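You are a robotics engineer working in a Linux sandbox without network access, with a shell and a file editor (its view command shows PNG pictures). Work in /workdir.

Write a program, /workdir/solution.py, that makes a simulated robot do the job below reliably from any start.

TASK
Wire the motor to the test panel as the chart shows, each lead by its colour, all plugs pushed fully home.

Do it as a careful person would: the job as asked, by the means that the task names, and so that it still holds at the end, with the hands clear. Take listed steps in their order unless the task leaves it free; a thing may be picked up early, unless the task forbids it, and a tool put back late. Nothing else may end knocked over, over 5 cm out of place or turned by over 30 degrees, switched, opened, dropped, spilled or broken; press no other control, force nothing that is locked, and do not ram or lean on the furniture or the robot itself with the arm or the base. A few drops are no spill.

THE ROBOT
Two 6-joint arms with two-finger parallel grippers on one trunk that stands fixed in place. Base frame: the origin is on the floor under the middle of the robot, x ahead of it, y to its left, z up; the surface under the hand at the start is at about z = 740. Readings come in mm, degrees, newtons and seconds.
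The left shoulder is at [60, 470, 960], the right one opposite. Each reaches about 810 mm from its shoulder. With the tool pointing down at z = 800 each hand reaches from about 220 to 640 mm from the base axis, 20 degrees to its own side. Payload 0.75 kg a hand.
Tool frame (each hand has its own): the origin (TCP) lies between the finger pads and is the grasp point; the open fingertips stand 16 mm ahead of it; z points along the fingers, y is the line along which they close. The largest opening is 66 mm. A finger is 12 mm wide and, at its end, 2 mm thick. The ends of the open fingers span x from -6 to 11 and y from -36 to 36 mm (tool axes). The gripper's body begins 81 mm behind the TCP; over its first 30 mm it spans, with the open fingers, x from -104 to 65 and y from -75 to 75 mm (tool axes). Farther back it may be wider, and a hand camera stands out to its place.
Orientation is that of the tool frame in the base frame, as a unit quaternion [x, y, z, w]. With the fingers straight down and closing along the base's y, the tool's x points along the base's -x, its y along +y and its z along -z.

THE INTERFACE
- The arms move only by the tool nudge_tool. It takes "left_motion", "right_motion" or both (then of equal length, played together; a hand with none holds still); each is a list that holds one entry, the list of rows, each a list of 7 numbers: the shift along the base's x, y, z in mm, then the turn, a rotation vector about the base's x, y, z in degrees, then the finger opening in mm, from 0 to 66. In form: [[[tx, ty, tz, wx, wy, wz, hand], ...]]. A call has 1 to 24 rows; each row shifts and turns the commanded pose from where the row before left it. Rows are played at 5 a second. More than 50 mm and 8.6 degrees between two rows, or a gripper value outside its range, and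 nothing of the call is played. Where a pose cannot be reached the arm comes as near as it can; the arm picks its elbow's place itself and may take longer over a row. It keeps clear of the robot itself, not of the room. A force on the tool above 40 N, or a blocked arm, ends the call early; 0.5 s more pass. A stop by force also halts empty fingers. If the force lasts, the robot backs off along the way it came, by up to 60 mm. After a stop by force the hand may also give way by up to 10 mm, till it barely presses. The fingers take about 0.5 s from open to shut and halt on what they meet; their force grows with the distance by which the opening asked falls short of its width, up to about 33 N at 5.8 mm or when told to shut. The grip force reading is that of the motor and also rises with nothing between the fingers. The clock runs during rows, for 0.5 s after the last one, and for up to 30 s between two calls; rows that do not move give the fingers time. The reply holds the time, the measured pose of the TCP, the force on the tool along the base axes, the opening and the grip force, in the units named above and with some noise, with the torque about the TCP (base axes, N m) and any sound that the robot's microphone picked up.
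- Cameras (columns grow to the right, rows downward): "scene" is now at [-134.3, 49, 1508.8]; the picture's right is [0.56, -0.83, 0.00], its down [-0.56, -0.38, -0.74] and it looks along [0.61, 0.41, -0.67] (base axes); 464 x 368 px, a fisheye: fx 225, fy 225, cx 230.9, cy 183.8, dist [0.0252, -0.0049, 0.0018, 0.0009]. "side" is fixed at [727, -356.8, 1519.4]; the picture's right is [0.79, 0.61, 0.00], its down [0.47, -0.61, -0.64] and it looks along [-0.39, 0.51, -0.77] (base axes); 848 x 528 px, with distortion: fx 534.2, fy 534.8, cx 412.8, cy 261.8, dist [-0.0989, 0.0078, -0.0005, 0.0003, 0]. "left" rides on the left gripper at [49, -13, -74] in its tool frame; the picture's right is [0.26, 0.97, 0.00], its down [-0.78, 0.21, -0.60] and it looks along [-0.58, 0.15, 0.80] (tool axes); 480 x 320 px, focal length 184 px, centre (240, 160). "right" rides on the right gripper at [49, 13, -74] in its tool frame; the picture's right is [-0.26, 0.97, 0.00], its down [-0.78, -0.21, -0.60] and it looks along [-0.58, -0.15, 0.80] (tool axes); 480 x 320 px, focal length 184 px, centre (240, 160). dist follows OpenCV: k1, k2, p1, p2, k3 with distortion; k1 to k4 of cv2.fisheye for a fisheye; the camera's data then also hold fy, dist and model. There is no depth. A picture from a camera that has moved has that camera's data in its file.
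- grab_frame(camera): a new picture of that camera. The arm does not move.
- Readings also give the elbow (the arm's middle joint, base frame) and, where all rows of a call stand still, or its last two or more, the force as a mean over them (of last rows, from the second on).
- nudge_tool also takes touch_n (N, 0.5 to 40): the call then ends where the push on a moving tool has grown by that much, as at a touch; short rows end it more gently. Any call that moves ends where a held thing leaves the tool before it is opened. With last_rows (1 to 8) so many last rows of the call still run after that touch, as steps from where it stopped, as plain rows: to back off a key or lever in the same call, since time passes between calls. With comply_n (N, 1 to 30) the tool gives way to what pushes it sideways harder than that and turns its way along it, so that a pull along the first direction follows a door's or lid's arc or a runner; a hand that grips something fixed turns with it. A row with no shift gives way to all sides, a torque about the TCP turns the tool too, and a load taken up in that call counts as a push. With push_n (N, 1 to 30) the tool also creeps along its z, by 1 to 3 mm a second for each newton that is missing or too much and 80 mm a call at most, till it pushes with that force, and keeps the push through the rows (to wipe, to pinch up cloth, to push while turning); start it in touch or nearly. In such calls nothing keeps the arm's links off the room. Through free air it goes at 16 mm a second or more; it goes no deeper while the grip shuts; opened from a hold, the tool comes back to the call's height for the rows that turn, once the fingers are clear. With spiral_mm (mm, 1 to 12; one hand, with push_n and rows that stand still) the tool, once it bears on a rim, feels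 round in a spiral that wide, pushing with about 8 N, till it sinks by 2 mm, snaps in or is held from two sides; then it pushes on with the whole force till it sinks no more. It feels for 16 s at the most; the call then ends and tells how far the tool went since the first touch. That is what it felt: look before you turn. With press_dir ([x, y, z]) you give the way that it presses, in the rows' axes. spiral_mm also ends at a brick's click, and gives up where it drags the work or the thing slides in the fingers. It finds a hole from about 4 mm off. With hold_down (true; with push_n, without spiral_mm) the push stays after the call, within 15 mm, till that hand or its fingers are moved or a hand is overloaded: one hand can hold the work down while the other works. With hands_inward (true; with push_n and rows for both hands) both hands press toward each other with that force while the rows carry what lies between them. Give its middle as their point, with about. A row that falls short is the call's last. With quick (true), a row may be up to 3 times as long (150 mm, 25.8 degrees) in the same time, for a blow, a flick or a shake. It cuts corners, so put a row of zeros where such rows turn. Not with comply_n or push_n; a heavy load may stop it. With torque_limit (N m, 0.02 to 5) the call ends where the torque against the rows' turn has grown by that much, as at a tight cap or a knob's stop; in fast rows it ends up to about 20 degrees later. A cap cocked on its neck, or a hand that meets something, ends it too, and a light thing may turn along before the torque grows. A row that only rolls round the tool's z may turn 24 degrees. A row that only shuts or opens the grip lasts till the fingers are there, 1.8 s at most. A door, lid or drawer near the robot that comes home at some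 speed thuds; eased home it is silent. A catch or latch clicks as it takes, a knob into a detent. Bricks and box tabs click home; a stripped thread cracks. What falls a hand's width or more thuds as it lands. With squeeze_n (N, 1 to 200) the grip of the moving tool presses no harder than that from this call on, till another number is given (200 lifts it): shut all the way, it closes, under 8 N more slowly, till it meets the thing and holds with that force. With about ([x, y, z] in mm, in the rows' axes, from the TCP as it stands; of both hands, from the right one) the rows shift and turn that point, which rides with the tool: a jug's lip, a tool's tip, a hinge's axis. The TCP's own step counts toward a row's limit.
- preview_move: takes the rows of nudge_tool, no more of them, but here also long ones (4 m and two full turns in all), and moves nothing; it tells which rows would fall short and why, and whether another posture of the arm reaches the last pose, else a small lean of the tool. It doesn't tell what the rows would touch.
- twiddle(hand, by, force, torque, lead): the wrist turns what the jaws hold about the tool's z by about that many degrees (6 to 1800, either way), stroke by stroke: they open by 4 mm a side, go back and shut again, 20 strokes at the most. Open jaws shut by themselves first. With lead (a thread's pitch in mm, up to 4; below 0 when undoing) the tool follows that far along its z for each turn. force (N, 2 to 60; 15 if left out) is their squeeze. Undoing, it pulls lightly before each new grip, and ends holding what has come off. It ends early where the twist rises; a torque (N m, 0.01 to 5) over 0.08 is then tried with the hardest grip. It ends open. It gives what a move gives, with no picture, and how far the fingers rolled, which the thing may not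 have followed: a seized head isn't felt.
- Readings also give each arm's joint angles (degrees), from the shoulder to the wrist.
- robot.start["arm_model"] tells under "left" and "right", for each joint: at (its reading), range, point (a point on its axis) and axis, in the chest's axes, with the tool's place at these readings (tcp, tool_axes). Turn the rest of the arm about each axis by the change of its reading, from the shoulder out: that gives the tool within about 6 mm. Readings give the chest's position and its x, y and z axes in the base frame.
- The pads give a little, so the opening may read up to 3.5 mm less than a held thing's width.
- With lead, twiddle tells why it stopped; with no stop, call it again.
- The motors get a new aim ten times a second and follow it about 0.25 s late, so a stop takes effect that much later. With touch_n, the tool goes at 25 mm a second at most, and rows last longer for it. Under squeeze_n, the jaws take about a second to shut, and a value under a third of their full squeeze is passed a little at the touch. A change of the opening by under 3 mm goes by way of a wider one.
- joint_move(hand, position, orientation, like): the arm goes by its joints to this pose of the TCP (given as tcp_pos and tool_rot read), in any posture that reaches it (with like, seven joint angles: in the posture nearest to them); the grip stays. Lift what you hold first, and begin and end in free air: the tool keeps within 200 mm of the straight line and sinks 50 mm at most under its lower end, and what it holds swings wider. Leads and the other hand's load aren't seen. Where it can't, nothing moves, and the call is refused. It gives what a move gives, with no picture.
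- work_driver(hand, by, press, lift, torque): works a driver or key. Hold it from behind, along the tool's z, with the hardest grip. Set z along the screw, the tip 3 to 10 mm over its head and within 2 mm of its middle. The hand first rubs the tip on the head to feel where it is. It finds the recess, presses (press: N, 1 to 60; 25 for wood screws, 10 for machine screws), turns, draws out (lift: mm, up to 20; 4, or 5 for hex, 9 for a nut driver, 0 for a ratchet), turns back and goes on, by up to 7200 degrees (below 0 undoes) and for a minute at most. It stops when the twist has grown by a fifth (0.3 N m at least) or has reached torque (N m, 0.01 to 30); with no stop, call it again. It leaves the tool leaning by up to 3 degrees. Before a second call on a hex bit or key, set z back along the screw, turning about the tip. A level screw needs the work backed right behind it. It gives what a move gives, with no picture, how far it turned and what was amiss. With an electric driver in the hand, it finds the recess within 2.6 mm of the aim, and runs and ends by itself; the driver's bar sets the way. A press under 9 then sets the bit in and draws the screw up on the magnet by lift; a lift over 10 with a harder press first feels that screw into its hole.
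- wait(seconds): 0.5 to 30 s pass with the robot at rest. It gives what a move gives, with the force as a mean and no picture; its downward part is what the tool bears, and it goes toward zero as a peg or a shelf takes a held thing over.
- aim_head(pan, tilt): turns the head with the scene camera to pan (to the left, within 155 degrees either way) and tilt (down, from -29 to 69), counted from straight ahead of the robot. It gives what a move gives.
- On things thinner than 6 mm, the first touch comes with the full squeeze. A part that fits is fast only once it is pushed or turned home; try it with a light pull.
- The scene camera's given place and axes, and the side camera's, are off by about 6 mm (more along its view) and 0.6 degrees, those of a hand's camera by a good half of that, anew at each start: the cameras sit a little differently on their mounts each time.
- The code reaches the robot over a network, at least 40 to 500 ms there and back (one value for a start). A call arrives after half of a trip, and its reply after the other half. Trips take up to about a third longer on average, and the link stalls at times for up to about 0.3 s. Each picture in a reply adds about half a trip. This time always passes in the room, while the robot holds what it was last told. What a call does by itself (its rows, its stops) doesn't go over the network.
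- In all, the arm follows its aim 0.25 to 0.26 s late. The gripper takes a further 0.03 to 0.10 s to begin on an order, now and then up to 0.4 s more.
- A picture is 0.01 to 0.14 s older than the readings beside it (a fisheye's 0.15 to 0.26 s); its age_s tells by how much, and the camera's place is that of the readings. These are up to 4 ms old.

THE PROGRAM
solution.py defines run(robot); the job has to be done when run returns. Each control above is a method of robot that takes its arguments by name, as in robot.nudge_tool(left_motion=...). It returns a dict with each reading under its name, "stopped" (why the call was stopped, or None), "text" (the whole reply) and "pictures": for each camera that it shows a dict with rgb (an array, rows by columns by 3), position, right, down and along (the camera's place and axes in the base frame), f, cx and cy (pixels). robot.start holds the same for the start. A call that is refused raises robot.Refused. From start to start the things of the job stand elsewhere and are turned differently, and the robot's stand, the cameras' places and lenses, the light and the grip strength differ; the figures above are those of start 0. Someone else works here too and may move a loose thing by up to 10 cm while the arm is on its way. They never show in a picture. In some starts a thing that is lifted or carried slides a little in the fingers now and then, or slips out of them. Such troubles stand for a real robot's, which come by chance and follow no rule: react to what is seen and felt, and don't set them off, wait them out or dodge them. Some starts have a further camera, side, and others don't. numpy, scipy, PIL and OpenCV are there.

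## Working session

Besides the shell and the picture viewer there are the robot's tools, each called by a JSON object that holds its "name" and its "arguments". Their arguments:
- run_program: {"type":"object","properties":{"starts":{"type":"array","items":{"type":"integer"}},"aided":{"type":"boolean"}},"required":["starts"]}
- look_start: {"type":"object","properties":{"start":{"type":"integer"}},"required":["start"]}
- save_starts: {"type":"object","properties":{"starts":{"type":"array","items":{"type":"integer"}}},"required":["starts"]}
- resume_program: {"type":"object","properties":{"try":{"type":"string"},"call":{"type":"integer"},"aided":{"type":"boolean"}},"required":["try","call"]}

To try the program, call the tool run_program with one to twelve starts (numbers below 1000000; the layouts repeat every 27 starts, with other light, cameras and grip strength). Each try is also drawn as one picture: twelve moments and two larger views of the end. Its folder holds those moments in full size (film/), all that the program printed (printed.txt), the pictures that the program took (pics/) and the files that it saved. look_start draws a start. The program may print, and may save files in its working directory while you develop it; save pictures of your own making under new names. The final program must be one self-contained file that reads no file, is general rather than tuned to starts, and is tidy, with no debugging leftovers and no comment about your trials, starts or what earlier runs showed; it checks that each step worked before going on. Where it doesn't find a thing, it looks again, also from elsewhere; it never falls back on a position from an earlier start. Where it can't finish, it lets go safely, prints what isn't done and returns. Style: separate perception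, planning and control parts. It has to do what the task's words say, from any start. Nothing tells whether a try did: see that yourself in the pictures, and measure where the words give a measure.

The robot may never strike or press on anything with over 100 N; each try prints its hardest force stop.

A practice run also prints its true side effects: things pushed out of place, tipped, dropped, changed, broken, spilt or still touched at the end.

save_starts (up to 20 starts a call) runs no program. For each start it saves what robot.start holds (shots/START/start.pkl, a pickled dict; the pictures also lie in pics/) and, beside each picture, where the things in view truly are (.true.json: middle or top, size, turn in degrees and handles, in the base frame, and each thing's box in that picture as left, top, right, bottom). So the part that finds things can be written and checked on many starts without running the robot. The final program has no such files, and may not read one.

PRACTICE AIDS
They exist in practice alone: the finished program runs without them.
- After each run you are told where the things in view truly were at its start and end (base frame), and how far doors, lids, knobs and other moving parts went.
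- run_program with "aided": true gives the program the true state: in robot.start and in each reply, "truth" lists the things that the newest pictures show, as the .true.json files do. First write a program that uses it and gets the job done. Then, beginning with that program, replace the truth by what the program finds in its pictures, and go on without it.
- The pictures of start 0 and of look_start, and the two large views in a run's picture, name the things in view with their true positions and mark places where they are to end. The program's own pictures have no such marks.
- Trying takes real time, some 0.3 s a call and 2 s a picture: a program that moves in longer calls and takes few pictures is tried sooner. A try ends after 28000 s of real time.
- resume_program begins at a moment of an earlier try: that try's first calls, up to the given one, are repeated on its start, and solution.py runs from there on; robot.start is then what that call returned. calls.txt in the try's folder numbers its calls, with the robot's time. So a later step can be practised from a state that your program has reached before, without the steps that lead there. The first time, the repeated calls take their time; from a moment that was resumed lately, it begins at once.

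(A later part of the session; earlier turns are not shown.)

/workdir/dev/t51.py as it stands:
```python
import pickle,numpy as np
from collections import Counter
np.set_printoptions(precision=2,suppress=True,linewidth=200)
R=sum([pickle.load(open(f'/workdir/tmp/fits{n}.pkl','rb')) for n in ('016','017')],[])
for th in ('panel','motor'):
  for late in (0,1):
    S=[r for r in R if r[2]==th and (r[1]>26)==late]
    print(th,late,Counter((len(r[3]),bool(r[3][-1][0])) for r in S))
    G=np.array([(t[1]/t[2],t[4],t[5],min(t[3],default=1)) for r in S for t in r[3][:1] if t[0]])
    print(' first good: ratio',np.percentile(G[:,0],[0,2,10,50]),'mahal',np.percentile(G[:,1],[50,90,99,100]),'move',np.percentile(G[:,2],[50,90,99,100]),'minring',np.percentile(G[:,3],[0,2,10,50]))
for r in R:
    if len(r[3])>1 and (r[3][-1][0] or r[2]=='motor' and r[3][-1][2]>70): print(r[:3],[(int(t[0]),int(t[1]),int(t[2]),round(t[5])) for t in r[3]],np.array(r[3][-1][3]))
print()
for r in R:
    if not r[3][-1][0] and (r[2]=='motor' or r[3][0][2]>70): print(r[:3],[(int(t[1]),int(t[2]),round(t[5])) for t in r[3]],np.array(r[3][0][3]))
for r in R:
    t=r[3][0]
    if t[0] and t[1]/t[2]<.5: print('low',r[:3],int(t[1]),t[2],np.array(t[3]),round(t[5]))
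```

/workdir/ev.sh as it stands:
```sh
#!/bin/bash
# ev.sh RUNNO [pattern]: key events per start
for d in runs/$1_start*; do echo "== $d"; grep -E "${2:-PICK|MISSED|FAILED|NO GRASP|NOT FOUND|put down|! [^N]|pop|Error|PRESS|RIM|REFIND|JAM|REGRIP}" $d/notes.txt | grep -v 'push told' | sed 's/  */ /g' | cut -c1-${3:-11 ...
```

```bash
cd /workdir && cat src/26_plugs.py
```

```text
# ======================================================================================
# Perception: the plugs
# ======================================================================================

@dataclass
class Plug:
    tip: np.ndarray
    axis: np.ndarray          # the way the pin points
    score: float = 0.0
    buried: float = 0.0       # the share of its body that other leads cross
    room: tuple = (20, 20)    # how far from its axis the next lead lies, to its right and to its left

    def at(self, back):
        return self.tip - np.multiply.outer(back, self.axis)

    @property
    def middle(self):
        return self.at(BODY_MIDDLE)

    @property
    def right(self):
        return unit(np.cross(self.axis, UP if abs(self.axis[2]) < 0.97 else [-1.0, 0.0, 0.0]))

    @property
    def reversed(self):
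        return Plug(self.at(2 * BODY_MIDDLE), -self.axis)

    def placed(self, pose):
        return Plug(pose.to_world(self.tip), pose.axes @ self.axis, self.score)


def probes(*rows):
    """Points about a plug, on both sides of it: how far back from the tip, how far out, and a third value
    that tells how far a round face bulges there when it is seen at a slant."""
    return np.array([(back, side * out, bulge) for backs, out, bulge in rows for back in backs
                     for side in ((1, -1) if out else (1,))], float)


ON_BODY = probes(((19.3, 22), 0, -5.5), ((19.6, 22), 4.5, -3), ((27, 33, 39, 45, 51, 55, 60), 0, 0),
                 ((27, 33, 39, 45), 4.7, 0), ((51,), 2.4, 0))
OFF_BODY = probes(((20, 28, 36, 45), 7.4, 0), ((24, 40), 9, 0), ((16.6, 13.5), 4, -4), ((52, 57), 5.5, 1))
ON_PIN = probes(((1.5, 4, 8, 12), 0, 0), ((4, 10), 1.1, 0))
OFF_PIN = probes(((3, 9), 3.8, 0), ((-1.5, -3), 0, 0))
AHEAD = probes(*(((back,), out, 0) for back in (-3.5, -8) for out in (0, 2, 4)))      # a lead goes on where a pin ends
PROBES = [ON_BODY, OFF_BODY, ON_PIN, OFF_PIN, AHEAD]

# The outline as rows of probes, each with the degrees by which it faces forward there, and its weight.
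OUTLINE_ROWS = ((((0,), 0.3, -0.6), 90, 1.5), (((1.5,), 1.35, 0), 23, 1), (((4, 7, 10, 13), 2, 0), 0, 1),
                (((18,), 1, -5), 90, 0.7), (((18,), 3.2, -3.9), 80, 1.3), (((18.5,), 5.1, -2.2), 45, 1),
                (((21, 24, 27), 5.95, 0), 0, 1), (((31, 36, 41, 45), 5.95, 0), 0, 0.6), (((48,), 4.8, 1.8), -80, 2),
                (((52,), 3.15, 0), -9, 0.7), (((55,), 2.65, 0), -9, 0.7), (((56,), 2.2, 1), -60, 0.7))
OUTLINE = probes(*(row[0] for row in OUTLINE_ROWS))
OUTLINE_FACING, OUTLINE_WEIGHT = np.array([row[1:] for row in OUTLINE_ROWS for _ in probes(row[0])]).T
OUTLINE_RUN = np.column_stack([np.cos(np.radians(OUTLINE_FACING)),
                               np.sin(np.radians(OUTLINE_FACING)) * np.sign(OUTLINE[:, 1]), 0 * OUTLINE_FACING])


def mat_colour(views, panel):
    """The logarithm of the colour that the mat in front of the panel has for a camera."""
    points = panel.pose.to_world(grid(np.arange(-220, -60, 12), np.arange(-440, 240, 12), [-DECK_HEIGHT]))
    seen = np.concatenate([sample(view.masked(view.rgb), view.project(points)) for view in views])
    return np.nanmedian(np.log(seen + 8), axis=0)


def colour_maps(view, mat):
    """For each lead's colour, and for brass, how much each pixel looks like it, from 0 to 1."""
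    red, green, blue = (np.log(cv2.GaussianBlur(view.rgb, (0, 0), 0.6) + 8) - mat).transpose(2, 0, 1)
    warm, cool = red - green, blue - green
    maps = {
        "red": soft_step(warm + 0.3 * cool, 0.55, 0.5),
        "yellow": soft_step(-cool, 0.55, 0.45) * soft_step(warm, 0.0, 0.2) * soft_step(-warm, -0.7, 0.2),
        "blue": soft_step(0.8 * cool - 0.6 * warm, 0.42, 0.35) * soft_step(cool, 0.2, 0.2),
        "green": soft_step(-0.9 * warm - 0.45 * cool, 0.4, 0.4) * soft_step(-cool, 0.05, 0.15),
    }
    golden = np.minimum(2 * warm, 0.3 * warm - cool) * soft_step(-warm, -0.8, 0.3)
    golden = cv2.morphologyEx(np.maximum(golden, 0).astype(np.float32), cv2.MORPH_TOPHAT, np.ones((15, 15)))
    maps["brass"] = soft_step(golden / np.clip(cv2.dilate(golden, np.ones((5, 5))), 0.2, 0.6), 0.55, 0.6)
    darkness = -np.maximum(np.maximum(red, green), blue)
    black = (soft_step(darkness / 0.55 + np.minimum(warm + cool, 0.25) / 0.16, 1.55, 1.2)
             * soft_step(-np.hypot(warm - 0.1, cool - 0.08), -0.33, 0.15))
    maps["black"] = cv2.morphologyEx(black.astype(np.float32), cv2.MORPH_CLOSE, np.ones((3, 3)))
    return {name: view.masked(image) for name, image in maps.items()}


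def edge_map(view):
    """At twice the picture's size, the squared slope of its light (xx, xy, yy), scaled to 1 on any clear edge."""
    def enlarged(image):
        return cv2.GaussianBlur(cv2.resize(image, None, fx=2, fy=2, interpolation=cv2.INTER_CUBIC), (0, 0), 0.8)
    light = view.rgb ** 2
    light = enlarged(light - 0.7 * light.mean(axis=2, keepdims=True))
    across, down = (cv2.Sobel(light, -1, *order) / 4 for order in ((1, 0), (0, 1)))
    slopes = np.dstack([(a * b).sum(axis=2) for a, b in ((across, across), (across, down), (down, down))])
    grain = enlarged(6 * cv2.blur(view.grey + 5, (5, 5))) ** 2
    return slopes / (cv2.dilate(slopes[..., 0] + slopes[..., 2], np.ones((5, 5))) + grain)[..., None]


def probe_pixels(view, tips, axes, points):
    """Where the probes of many plugs fall in a view."""
    back, out, bulge = points.T
    sight = tips - view.camera.at
    sideways = np.cross(axes, sight)
    apart = np.linalg.norm(sideways, axis=1, keepdims=True) + 1e-6
    back = back + bulge * np.minimum(np.abs(np.sum(sight * axes, axis=1, keepdims=True) - back) / apart, 8)
    return view.project(tips[:, None] - axes[:, None] * back[..., None] + (sideways / apart)[:, None] * out[:, None])


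def colour_scores(view, colour, tips, axes):
    """How well plugs so placed match the colours of a view, 1 at best, and the share of each that is in view."""
    pixels = probe_pixels(view, tips, axes, np.concatenate(PROBES))
    groups = np.split(pixels, np.cumsum([len(group) for group in PROBES])[:-1], axis=1)
    values = [sample(view.maps[name], group) for name, group in zip([colour] * 2 + ["brass"] * 3, groups)]
    on_body, off_body, on_pin, off_pin = (np.nan_to_num(value, nan=0.2).mean(axis=1) for value in values[:4])
    goes_on = np.nan_to_num(values[4]).reshape(-1, 2, 5).max(axis=2).min(axis=1)
    seen = 0.65 * np.isfinite(values[0]).mean(axis=1) + 0.35 * np.isfinite(values[2]).mean(axis=1)
    return 0.65 * (on_body - off_body) + 0.35 * (on_pin - np.maximum(off_pin, goes_on * (colour == "yellow"))), seen


def outline_scores(view, tips, axes, weights=OUTLINE_WEIGHT):
    """How well the outlines of plugs so placed fall on the edges in a view, about 0.7 at best."""
    pixels = probe_pixels(view, tips, axes, OUTLINE)
    x, y = np.moveaxis(unit(probe_pixels(view, tips, axes, OUTLINE + 0.1 * OUTLINE_RUN) - pixels), -1, 0)
    xx, xy, yy = np.moveaxis(sample(view.maps["edges"], 2 * pixels + 0.5), -1, 0)
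    return np.average(np.nan_to_num(xx * y * y - 2 * xy * x * y + yy * x * x, nan=0.3), axis=1, weights=weights)


def joint_scores(views, colour, tips, axes, sharpness=0.0):
    """The match of colours over several views, where the nearer count more and what is hidden counts little.

    The outline in the last view has a share of sharpness in it.
    """
    total = weight = shown = 0.0
    for view in views:
        score, seen = colour_scores(view, colour, tips, axes)
        nearness = 1 / np.linalg.norm(tips.mean(axis=0) - view.camera.at)
        total, weight, shown = total + nearness * score, weight + nearness * seen, np.maximum(shown, seen)
    scores = total / (weight + 1e-9) * (0.5 + 0.5 * shown) * np.minimum(2 * shown, 1)
    return (1 - sharpness) * scores + sharpness * outline_scores(views[-1], tips, axes) if sharpness else scores


def optimise(score, spread, rounds=7, count=160):
    """The cross-entropy method, from zero: the parameters that score best, and their score."""
    random, mean, covariance = np.random.default_rng(0), np.zeros(len(spread)), np.diag(np.square(spread))
    for _ in range(rounds):
        trials = random.multivariate_normal(mean, covariance, count)
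        elite = trials[np.argsort(-score(trials))[:count // 8]]
        covariance = 0.85 * (elite - mean).T @ (elite - mean) / len(elite) + 0.15 * covariance
        mean = elite.mean(axis=0)
    return mean, score(mean[None])[0]


def adjust_plug(views, colour, plug, bench, flat, sharpness):
    """The best pose near a given one, either level at its height or in any way."""
    sight = unit(plug.middle - views[-1].camera.at)
    aside = unit(np.cross(sight, plug.axis))
    if flat:
        shifts, leans = 3 * np.array([plug.axis, plug.right]), np.array([0.15 * plug.right])
    else:
        shifts = np.array([3 * aside, 3 * np.cross(sight, aside), (7 + 12 * sharpness) * sight])
        leans = np.array([0.15 * aside, (0.25 + 0.5 * sharpness) * np.cross(aside, plug.axis)])

    def model(trials):
        axes = unit(plug.axis + trials[:, len(shifts):] @ leans)
        return plug.middle + trials[:, :len(shifts)] @ shifts + axes * BODY_MIDDLE, axes

    def score(trials):
        tips, axes = model(trials)
        return joint_scores(views, colour, tips, axes, sharpness) - bench.implausibility(tips, axes)

    freedoms = len(shifts) + len(leans)
    found, value = optimise(score, np.full(freedoms, 0.4 if sharpness else 1.0), rounds=3 + freedoms)
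    return Plug(*(part[0] for part in model(found[None])), value)


def surroundings(view, colour, plug):
    """How much of a plug's body other leads cross, and the room that leads leave on either side of it."""
    along, outs = plug.at(np.arange(24.0, 47, 2)), np.arange(8.5, 20)

    def seen(points, name):
        return np.nan_to_num(sample(view.maps[name], view.project(points)))

    def room(side):
        patches = [seen(along + side * plug.right * outs[:, None, None], name) > 0.6 for name in CHART]
        leads = sum(patch * (name != "black" or patch.mean() < 0.55) for name, patch in zip(CHART, patches))     # not shadows
        return min(outs[leads.sum(axis=1) > 2], default=20)
    return np.max([seen(along, name) for name in CHART if name != colour], axis=0).mean(), (room(1), room(-1))


def refine_plug(views, colour, plug, bench):
    """The best pose near a rough one, either way round; a plug lies flat unless the views say otherwise."""
    eye, level = views[-1].camera.at, bench.ground(plug.middle) + BODY_RADIUS
    rest = eye + (plug.middle - eye) * (level - eye[2]) / min(plug.middle[2] - eye[2], -1.0)
    axis, found = unit(plug.axis * [1, 1, 0] + [1e-3, 0, 0]), []
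    for start, flat in ((Plug(rest + axis * BODY_MIDDLE, axis), True), (plug, False)):
        rough = adjust_plug(views, colour, start, bench, flat, 0.0)
        found.append(max((adjust_plug(views, colour, way, bench, flat, 0.55) for way in (rough, rough.reversed)),
                         key=lambda fit: fit.score) if rough.score > 0.3 else rough)
    lying, raised = found
    plug = raised if raised.score > lying.score + 0.04 else lying
    plug.buried, plug.room = surroundings(views[-1], colour, plug)
    return plug


def thick_spots(view, colour, bench):
    """The pixels where a colour is about as thick as a plug's body, not as thin as its lead."""
    mask = (np.nan_to_num(view.maps[colour]) > 0.45).astype(np.uint8)
    thickness = cv2.GaussianBlur(cv2.distanceTransform(mask, cv2.DIST_L2, 5), (0, 0), 1.0)
    rows, columns = np.nonzero((thickness >= cv2.dilate(thickness, np.ones((3, 3))) - 0.4) & (thickness > 1.3))
    pixels = np.column_stack([columns, rows])
    places = view.on_level(pixels, TABLE_Z + BODY_RADIUS)
    ratio = thickness[rows, columns] * view.camera.to_local(places)[:, 2] / view.focal / BODY_RADIUS
    ratio *= (ratio < 2.5) & (bench.within(places) | bench.within(view.on_level(pixels, DECK_Z + 30)))
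    spots = []
    while len(spots) < 100 and (ratio > 0.5).any():
        spots.append(pixels[ratio.argmax()])
        ratio *= np.linalg.norm(places - places[ratio.argmax()], axis=1) > 7 * max(1, ratio.max())
    return spots


DIRECTIONS = np.array([(about_z(heading) @ about_y(dip))[:, 0] for dip, step in ((0, 12), (-25, 18), (25, 15), (50, 20), (75, 45))
                       for heading in range(0, 360, step)])


def rough_plugs(views, colour, bench, lying=False):
    """For each thick spot, the best of a coarse set of plugs that lie flat there, and of those that don't."""
    rough, rises, directions = [], (6, 16, 27, 38, 49, 62, 76, 92)[:1 if lying else None], DIRECTIONS[:30 if lying else None]
    for view in views:
        for pixel in thick_spots(view, colour, bench):
            middles = np.array([view.on_level(pixel, TABLE_Z + rise) for rise in rises])
            axes = np.tile(directions, (len(middles), 1))
            tips = middles.repeat(len(directions), axis=0) + axes * BODY_MIDDLE
            if lying or colour_scores(view, colour, tips[::5], axes[::5])[0].max() > 0.25:
                scores = joint_scores(views, colour, tips, axes) - bench.implausibility(tips, axes)
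                rough += [Plug(tips[best], axes[best], scores[best]) for best in {scores.argmax(), scores[:30].argmax()}]
    return sorted((plug for plug in rough if plug.score > 0.2), key=lambda plug: -plug.score)


def distinct(plugs, apart, twist=181):
    """The best of each cluster of plugs that are alike in place and direction, the surest first."""
    kept = []
    for plug in sorted(plugs, key=lambda plug: -plug.score):
        if all(np.linalg.norm(plug.middle - other.middle) > apart or angle_between(plug.axis, other.axis) > twist
               for other in kept):
            kept.append(plug)
    return kept


def find_plugs(views, colour, bench):
    """The loose plugs of a colour in views of one moment, the surest first."""
    refined = [refine_plug(views, colour, plug, bench) for plug in distinct(rough_plugs(views, colour, bench), 12, 20)[:10]]
    eye, found = views[-1].camera.at, []
    seated = [bench.home(name) for name in CHART[colour] if name in bench.seated]
    for plug in distinct(refined, 11):
        sight = unit(plug.middle - eye)
        if plug.score > 0.44 and all(np.linalg.norm(np.cross(other.middle - eye, sight)) > 9 for other in found + seated):
            found.append(plug)
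    return found


def fit_hold(view, colour, hold, doubt):
    """A held plug in tool axes, from a view and from how it was thought to sit; doubt scales the search."""
    across, place = np.cross(hold.axis, [0.0, 1.0, 0.0]), (hold.tip - PINCH) @ hold.axis
    spread = np.array([2.0 * doubt, 1.0 * doubt, 0.4, 0.07 * doubt, 0.02])

    def model(trials):
        axes = unit(hold.axis * [1, 0, 1] + trials[:, 3:4] * across + trials[:, 4:] * [0, 1, 0])
        pinched = hold.at(place) * [1, 0, 1] + trials[:, 1:3] @ np.array([across, [0, 1, 0]])
        return pinched + axes * (place + trials[:, :1]), axes

    def match(trials):
        tips, axes = model(trials)
        return joint_scores([view], colour, view.tool.to_world(tips), axes @ view.tool.axes.T, 0.8)

    found, _ = optimise(lambda trials: match(trials) - 0.007 * np.log1p((trials / spread) ** 2).sum(axis=1),
                        1.5 * spread, rounds=12, count=480)
    return Plug(*(part[0] for part in model(found[None])), match(found[None])[0])


def fit_standing(view, colour, mouth):
    """A plug that stands in a socket, at whatever depth and lean."""
    spread = np.array([5, 0.06, 0.06, 0.7, 0.7])

    def model(trials):
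        axes = unit(trials[:, 1:3] @ np.eye(2, 3) - UP)
        return mouth + trials[:, 3:] @ np.eye(2, 3) + axes * np.clip(PIN_LENGTH - 3 + trials[:, :1], 3, PIN_LENGTH + 2), axes

    def match(trials):
        tips, axes = model(trials)
        on, off = (np.nan_to_num(sample(view.colours[colour], probe_pixels(view, tips, axes, group)), nan=0.4).mean(axis=1)
                   for group in (ON_BODY, OFF_BODY))
        return 0.45 * (on - off) + 0.55 * outline_scores(view, tips, axes, OUTLINE_WEIGHT * (OUTLINE[:, 0] >= PIN_LENGTH))

    found, _ = optimise(lambda trials: match(trials) - 0.004 * ((trials / spread)[:, 1:] ** 2).sum(axis=1),
                        1.5 * spread, rounds=10, count=320)
    return Plug(*(part[0] for part in model(found[None])), match(found[None])[0])
```

```bash
cd /workdir && cp -r src bak/s018 && python3 dev/t51.py | cut -c1-170 | head -70; cat dev/t50.py
```

```text
panel 0 Counter({(1, True): 122, (2, False): 5, (2, True): 2})
 first good: ratio [0.59 0.6  0.65 0.75] mahal [1.26 2.01 3.45 3.68] move [ 3.16 12.44 29.75 32.35] minring [0.44 0.47 0.54 0.71]
panel 1 Counter({(1, True): 480, (2, False): 26, (2, True): 15})
 first good: ratio [0.43 0.51 0.57 0.66] mahal [1.32 2.43 3.62 5.17] move [ 1.71  3.92 10.23 13.87] minring [0.04 0.25 0.37 0.67]
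motor 0 Counter({(1, True): 86, (3, False): 2})
 first good: ratio [0.51 0.56 0.68 0.81] mahal [1.24 1.93 2.73 3.9 ] move [ 3.56 13.75 30.16 33.84] minring [0.34 0.48 0.56 0.77]
motor 1 Counter({(1, True): 284, (3, False): 14, (3, True): 5, (2, True): 1})
 first good: ratio [0.54 0.59 0.63 0.72] mahal [0.94 1.84 2.68 3.05] move [ 1.39  3.59  6.63 10.9 ] minring [0.28 0.33 0.47 0.68]
('016_start1017', 295, 'panel') [(0, 30, 49, 1), (1, 38, 50, 13)] []
('016_start1019', 127, 'motor') [(0, 29, 39, 0), (0, 29, 39, 0), (0, 35, 96, 44)] [0.49]
('016_start1020', 14, 'panel') [(0, 35, 47, 6), (1, 39, 47, 7)] []
('016_start1020', 337, 'panel') [(0, 33, 51, 1), (1, 39, 52, 4)] []
('016_start1021', 14, 'panel') [(0, 32, 51, 11), (1, 37, 51, 11)] [0.76]
('016_start1023', 122, 'motor') [(0, 33, 54, 2), (0, 35, 54, 3), (1, 36, 54, 3)] [0.52]
('016_start1023', 127, 'motor') [(0, 53, 91, 2), (0, 54, 90, 2), (1, 55, 94, 5)] [0.45]
('016_start1023', 239, 'panel') [(0, 34, 69, 4), (1, 48, 71, 9)] [0.7]
('016_start1023', 308, 'motor') [(0, 33, 52, 2), (0, 35, 52, 2), (1, 40, 51, 7)] []
('016_start1023', 388, 'panel') [(0, 175, 287, 3), (1, 183, 287, 3)] [0.38]
('016_start1024', 32, 'panel') [(0, 35, 40, 1), (1, 36, 40, 1)] []
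('017_start5401', 221, 'panel') [(0, 35, 41, 1), (1, 38, 41, 1)] []
('017_start5401', 333, 'panel') [(0, 153, 273, 1), (1, 154, 274, 3)] [0.35 0.25]
('017_start5403', 119, 'motor') [(0, 35, 42, 3), (1, 36, 42, 3)] [0.85]
('017_start5404', 71, 'panel') [(0, 35, 51, 1), (1, 41, 51, 2)] []
('017_start5405', 324, 'panel') [(0, 166, 284, 2), (1, 167, 284, 3)] [0.32 0.35]
('017_start5405', 330, 'panel') [(0, 29, 43, 1), (1, 39, 45, 5)] []
('017_start5406', 170, 'motor') [(0, 30, 42, 1), (0, 31, 42, 1), (1, 37, 92, 44)] [0.4]
('017_start5406', 180, 'motor') [(0, 26, 110, 3), (0, 28, 110, 3), (1, 55, 80, 42)] [0.74]
('017_start5407', 184, 'panel') [(0, 25, 64, 12), (1, 55, 66, 20)] [0.83]
('017_start5407', 201, 'panel') [(0, 57, 149, 8), (1, 108, 154, 16)] [0.67 0.61]
('017_start5407', 203, 'panel') [(0, 50, 132, 7), (1, 90, 146, 16)] [0.57 0.49]
('017_start5407', 315, 'panel') [(0, 175, 305, 5), (1, 184, 306, 8)] [0.33 0.43]
('017_start5407', 346, 'panel') [(0, 241, 359, 2), (1, 245, 359, 2)] [0.39]

('016_start1017', 110, 'panel') [(109, 232, 6), (111, 229, 4)] [0.29 0.16 0.12]
('016_start1017', 116, 'motor') [(31, 37, 2), (32, 37, 2), (31, 36, 3)] []
('016_start1018', 317, 'panel') [(148, 308, 1), (168, 307, 3)] [0.19 0.21]
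('016_start1018', 351, 'panel') [(206, 364, 6), (226, 364, 7)] [0.3]
('016_start1019', 127, 'motor') [(29, 39, 0), (29, 39, 0), (35, 96, 44)] []
('016_start1019', 289, 'motor') [(31, 50, 2), (32, 50, 3), (33, 49, 5)] []
('016_start1019', 349, 'panel') [(226, 353, 4), (232, 352, 4)] [0.29]
('016_start1020', 284, 'motor') [(25, 41, 1), (25, 41, 1), (26, 40, 3)] []
('016_start1020', 287, 'motor') [(32, 51, 1), (34, 51, 2), (35, 50, 5)] []
('016_start1020', 289, 'motor') [(22, 37, 1), (25, 38, 1), (26, 37, 6)] []
('016_start1020', 305, 'motor') [(29, 44, 1), (30, 44, 2), (29, 44, 3)] []
('016_start1020', 367, 'panel') [(222, 371, 5), (225, 371, 5)] [0.15]
('016_start1020', 376, 'motor') [(34, 53, 2), (35, 53, 2), (35, 53, 3)] []
('016_start1021', 198, 'motor') [(33, 46, 1), (34, 46, 1), (34, 46, 1)] []
('016_start1021', 342, 'motor') [(30, 42, 3), (31, 42, 4), (32, 42, 4)] []
('016_start1021', 372, 'panel') [(130, 264, 1), (139, 266, 3)] [0.25 0.3 ]
('016_start1021', 404, 'panel') [(145, 273, 1), (152, 274, 2)] [0.26]
('016_start1022', 415, 'panel') [(209, 375, 4), (214, 375, 5)] [0.21]
('016_start1024', 14, 'motor') [(32, 42, 1), (32, 42, 2), (32, 42, 2)] [0.75]
('017_start5401', 14, 'motor') [(35, 44, 1), (35, 44, 1), (35, 44, 1)] [0.75]
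('017_start5401', 289, 'motor') [(30, 62, 1), (35, 61, 2), (32, 59, 5)] []
('017_start5401', 364, 'panel') [(162, 246, 2), (168, 245, 2)] [0.29]
('017_start5402', 93, 'motor') [(27, 32, 2), (28, 33, 3), (28, 32, 3)] []
('017_start5402', 385, 'panel') [(212, 358, 2), (227, 358, 3)] [0.32]
('017_start5403', 158, 'motor') [(33, 37, 1), (32, 37, 2), (33, 37, 2)] []
('017_start5404', 348, 'panel') [(221, 377, 3), (223, 376, 3)] [0.22]
('017_start5404', 357, 'motor') [(30, 55, 2), (34, 55, 2), (33, 53, 6)] []
('017_start5405', 357, 'panel') [(231, 370, 2), (237, 370, 3)] [0.19]
('017_start5406', 427, 'panel') [(165, 307, 2), (170, 305, 2)] [0.19]
low ('016_start1020', 281, 'panel') 98 199 [0.69 0.37] 1
low ('016_start1022', 328, 'panel') 87 194 [0.62 0.39] 1
low ('017_start5401', 203, 'panel') 63 129 [0.51 0.31] 1
low ('017_start5401', 265, 'panel') 79 167 [0.72] 1
low ('017_start5401', 267, 'panel') 47 110 [0.67] 1
low ('017_start5406', 62, 'panel') 61 124 [0.64] 1
low ('017_start5406', 129, 'panel') 194 416 [0.49 0.14 0.27 0.24 0.08] 1
low ('017_start5406', 345, 'panel') 101 203 [0.54 0.35] 2
# replay a run with its own solution.py, recording the unit fits
import sys,os,glob,pickle
exec(open('/workdir/dev/load.py').read())
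out=[]
for d in sorted(glob.glob(f'/workdir/runs/{sys.argv[1]}_start*')):
    os.makedirs('/workdir/tmp/rp'+sys.argv[1],exist_ok=True); os.chdir('/workdir/tmp/rp'+sys.argv[1])
    g={}; exec(open(d+'/solution.py').read(),g); fu=g['fit_unit']; ob=g['Calibration'].observe; tries=[]
    def f(view,thing,free,spread):
        r=fu(view,thing,free,spread)
        if r:
            s=view.camera.step_to(r.camera); mv=r.camera.to_world(view.camera.to_local(thing.pose.at))-thing.pose.at
            tries.append((r.good,r.support,r.in_view,list(r.rings.values()),(s@np.linalg.solve(spread,s))**.5,np.linalg.norm(mv)))
        return r
    def o(self,view,thing,free):
        tries.clear(); r=ob(self,view,thing,free)
        if tries: out.append((d[14:],g['_L'].n,thing.name,list(tries)))
        return r
    g['fit_unit']=f; g['Calibration'].observe=o; g['run'](Replay(d[14:]))
    pickle.dump(out,open(f'/workdir/tmp/fits{sys.argv[1]}.pkl','wb'))
```

```bash
cd /workdir && ./ev.sh 018 'FAULT|MISSED|FAILED|NO GRASP|NOT FOUND|! [^N]|pop|Error|PRESS|REFIND|JAM|HOME' 90 | head -150
```

```text
== runs/018_start2711
[60 94s] HOME red SUPPLY LIVE
[83 127s] FAILED red AMMETER IN
[101 151s] FAULT slide 0.3529698539077288 [479.6 357.1 863.7]
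[122 178s] HOME red AMMETER IN
[147 224s] FAILED green ROTOR IN
[164 245s] FAULT motor [ -3.7 -37.6 0. ] 2.230003515121446
[165 248s] FAULT slide 0.5809503980302921 [ 481.3 -142.7 861.5]
[189 284s] HOME green ROTOR IN
[227 338s] HOME green FIELD OUT
[262 388s] HOME black ROTOR OUT
[297 440s] HOME blue LAMP OUT
[330 491s] HOME blue FIELD IN
[348 517s] FAULT slip 0.2127314660490967 [359.7 291.7 866.4]
[353 522s] FAILED yellow LAMP IN
[368 544s] FAULT slide 0.865979605724483 [515.2 132.2 871. ]
[391 572s] HOME yellow LAMP IN
[422 615s] HOME black SUPPLY NEUTRAL
[456 666s] HOME yellow AMMETER OUT
== runs/018_start2712
[56 86s] HOME red AMMETER IN
[58 91s] FAULT moved [ 38.1 -65.2 0. ]
[77 125s] FAULT slide 0.6025823623625645 [420.6 313.8 877.8]
[96 147s] HOME red SUPPLY LIVE
[115 179s] FAULT slide 0.9321468857103945 [ 465.4 -137.2 865.3]
[136 204s] HOME green ROTOR IN
[153 233s] FAULT motor [-48.6 -31.3 0. ] 10.270111275907205
[171 257s] HOME green FIELD OUT
[173 264s] FAULT moved [31.1 59. 0. ]
[195 312s] FAULT slip 1.1110129944708764 [484. -93.7 878.1]
[200 317s] FAILED black ROTOR OUT
[205 328s] FAULT moved [34. 23. 0.]
[245 391s] HOME black ROTOR OUT
[284 450s] HOME blue LAMP OUT
[310 499s] FAILED blue FIELD IN
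[346 560s] HOME blue FIELD IN
[366 594s] FAULT slide 0.8703406723797117 [420.1 81.4 874.3]
[387 620s] HOME yellow LAMP IN
[418 678s] NOT FOUND black
[449 726s] HOME yellow AMMETER OUT
[491 811s] NOT FOUND black
[501 825s] PRESS SUPPLY LIVE
[531 875s] PRESS AMMETER OUT
[584 966s] NOT FOUND black
== runs/018_start2713
[42 70s] FAULT slide 0.8441158910360439 [418.7 282.7 868.7]
[62 94s] HOME red SUPPLY LIVE
[94 148s] HOME red AMMETER IN
[113 189s] FAULT slide 1.0907132525684704 [445.2 -85.1 877.8]
[150 245s] HOME green ROTOR IN
[168 276s] FAULT motor [-11.1 -37.1 0. ] 2.2772712008490927
[187 303s] HOME green FIELD OUT
[226 394s] HOME black ROTOR OUT
[229 403s] FAULT moved [-27. -36.5 0. ]
[263 461s] HOME blue LAMP OUT
[266 470s] FAULT moved [-34.4 -8.9 0. ]
[302 524s] HOME blue FIELD IN
[336 579s] HOME yellow LAMP IN
[340 587s] FAULT moved [34.5 11.4 0. ]
[368 636s] FAILED black SUPPLY NEUTRAL
[386 665s] FAULT slip 0.8840348449050518 [422.4 177.9 870.5]
[391 671s] FAILED black SUPPLY NEUTRAL
[429 728s] HOME black SUPPLY NEUTRAL
[471 796s] HOME yellow AMMETER OUT
== runs/018_start2714
[27 51s] FAULT moved [-81.1 -42.6 0. ]
[67 119s] HOME red SUPPLY LIVE
[69 125s] FAULT moved [-12.3 35.3 0. ]
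[95 170s] FAILED red AMMETER IN
[113 210s] FAULT slide 1.0043802139246465 [544.6 258.5 868.4]
[132 236s] HOME red AMMETER IN
[135 245s] FAULT moved [-34.1 27.5 0. ]
[155 278s] FAULT slip 0.21190527405067924 [ 405.2 -212.1 862.6]
[160 284s] FAILED green ROTOR IN
[176 307s] FAULT motor [ 2.9 -26. 0. ] -14.20629164811936
[177 309s] FAULT slip 0.1913128195335456 [ 397.6 -202.3 865. ]
[182 316s] FAILED green ROTOR IN
[215 367s] HOME green ROTOR IN
[230 398s] FAULT slip 0.19112008166833902 [ 481.5 -247.4 869.3]
[235 404s] FAILED green FIELD OUT
[239 409s] FAULT moved [-75.1 8.4 0. ]
[271 472s] HOME green FIELD OUT
[303 527s] HOME black ROTOR OUT
[323 568s] FAULT slip 0.3544831882699557 [494.8 -58.7 855.2]
[328 575s] FAILED blue LAMP OUT
[366 633s] HOME blue LAMP OUT
[390 687s] FAILED blue FIELD IN
[422 744s] HOME blue FIELD IN
[455 805s] HOME yellow LAMP IN
[488 863s] HOME black SUPPLY NEUTRAL
[523 928s] HOME yellow AMMETER OUT
== runs/018_start2715
[43 70s] FAULT slip 0.35498170550751923 [439.8 376.3 864.6]
[48 76s] FAILED red AMMETER IN
[81 122s] HOME red AMMETER IN
[112 169s] HOME red SUPPLY LIVE
[130 197s] FAULT motor [-32.2 -34.4 0. ] -1.7571631614082204
[173 275s] JAM ROTOR IN
[174 276s] FAULT slip 0.5104684273801932 [ 531.2 -195.2 874.4]
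[181 289s] FAILED green ROTOR IN
[201 328s] FAULT slide 1.1356593162482276 [ 536.3 -177.3 862.2]
[222 355s] HOME green ROTOR IN
TypeError: can't multiply sequence by non-int of type 'numpy.bool'
== runs/018_start2716
[43 67s] FAULT slip 0.8641168582966363 [528.3 192.8 875.8]
[48 71s] FAILED red SUPPLY LIVE
[67 109s] FAULT slide 0.9514477992766477 [544.6 299.3 864.7]
[87 132s] HOME red AMMETER IN
[103 159s] MISSED red
[127 191s] FAILED red SUPPLY LIVE
[143 213s] FAULT slide 0.4593121128420111 [471. 316.5 861. ]
[164 238s] HOME red SUPPLY LIVE
[182 264s] FAULT slide 0.3473194531559742 [ 439.6 -304.2 866.1]
[203 290s] HOME green FIELD OUT
[220 317s] FAULT motor [ 3. -73.4 0. ] 5.6874477852354275
[221 319s] FAULT slip 0.38429851160493406 [ 516.7 -252. 861.8]
[226 324s] FAILED green ROTOR IN
[270 388s] HOME green ROTOR IN
[274 395s] FAULT moved [ 21.1 -32.7 0. ]
[309 448s] HOME black ROTOR OUT
[311 452s] FAULT moved [-86.9 26.5 0. ]
[349 517s] HOME blue LAMP OUT
[372 559s] FAILED blue FIELD IN
[390 583s] FAULT slip 0.9057461672159787 [ 531.2 -253. 909.9]
[395 588s] FAILED blue FIELD IN
[399 594s] NO GRASP blue
[434 672s] HOME yellow LAMP IN
[458 706s] FAILED black SUPPLY NEUTRAL
[497 764s] HOME black SUPPLY NEUTRAL
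[534 815s] HOME yellow AMMETER OUT
[551 872s] NO GRASP blue
[569 957s] NO GRASP blue
```

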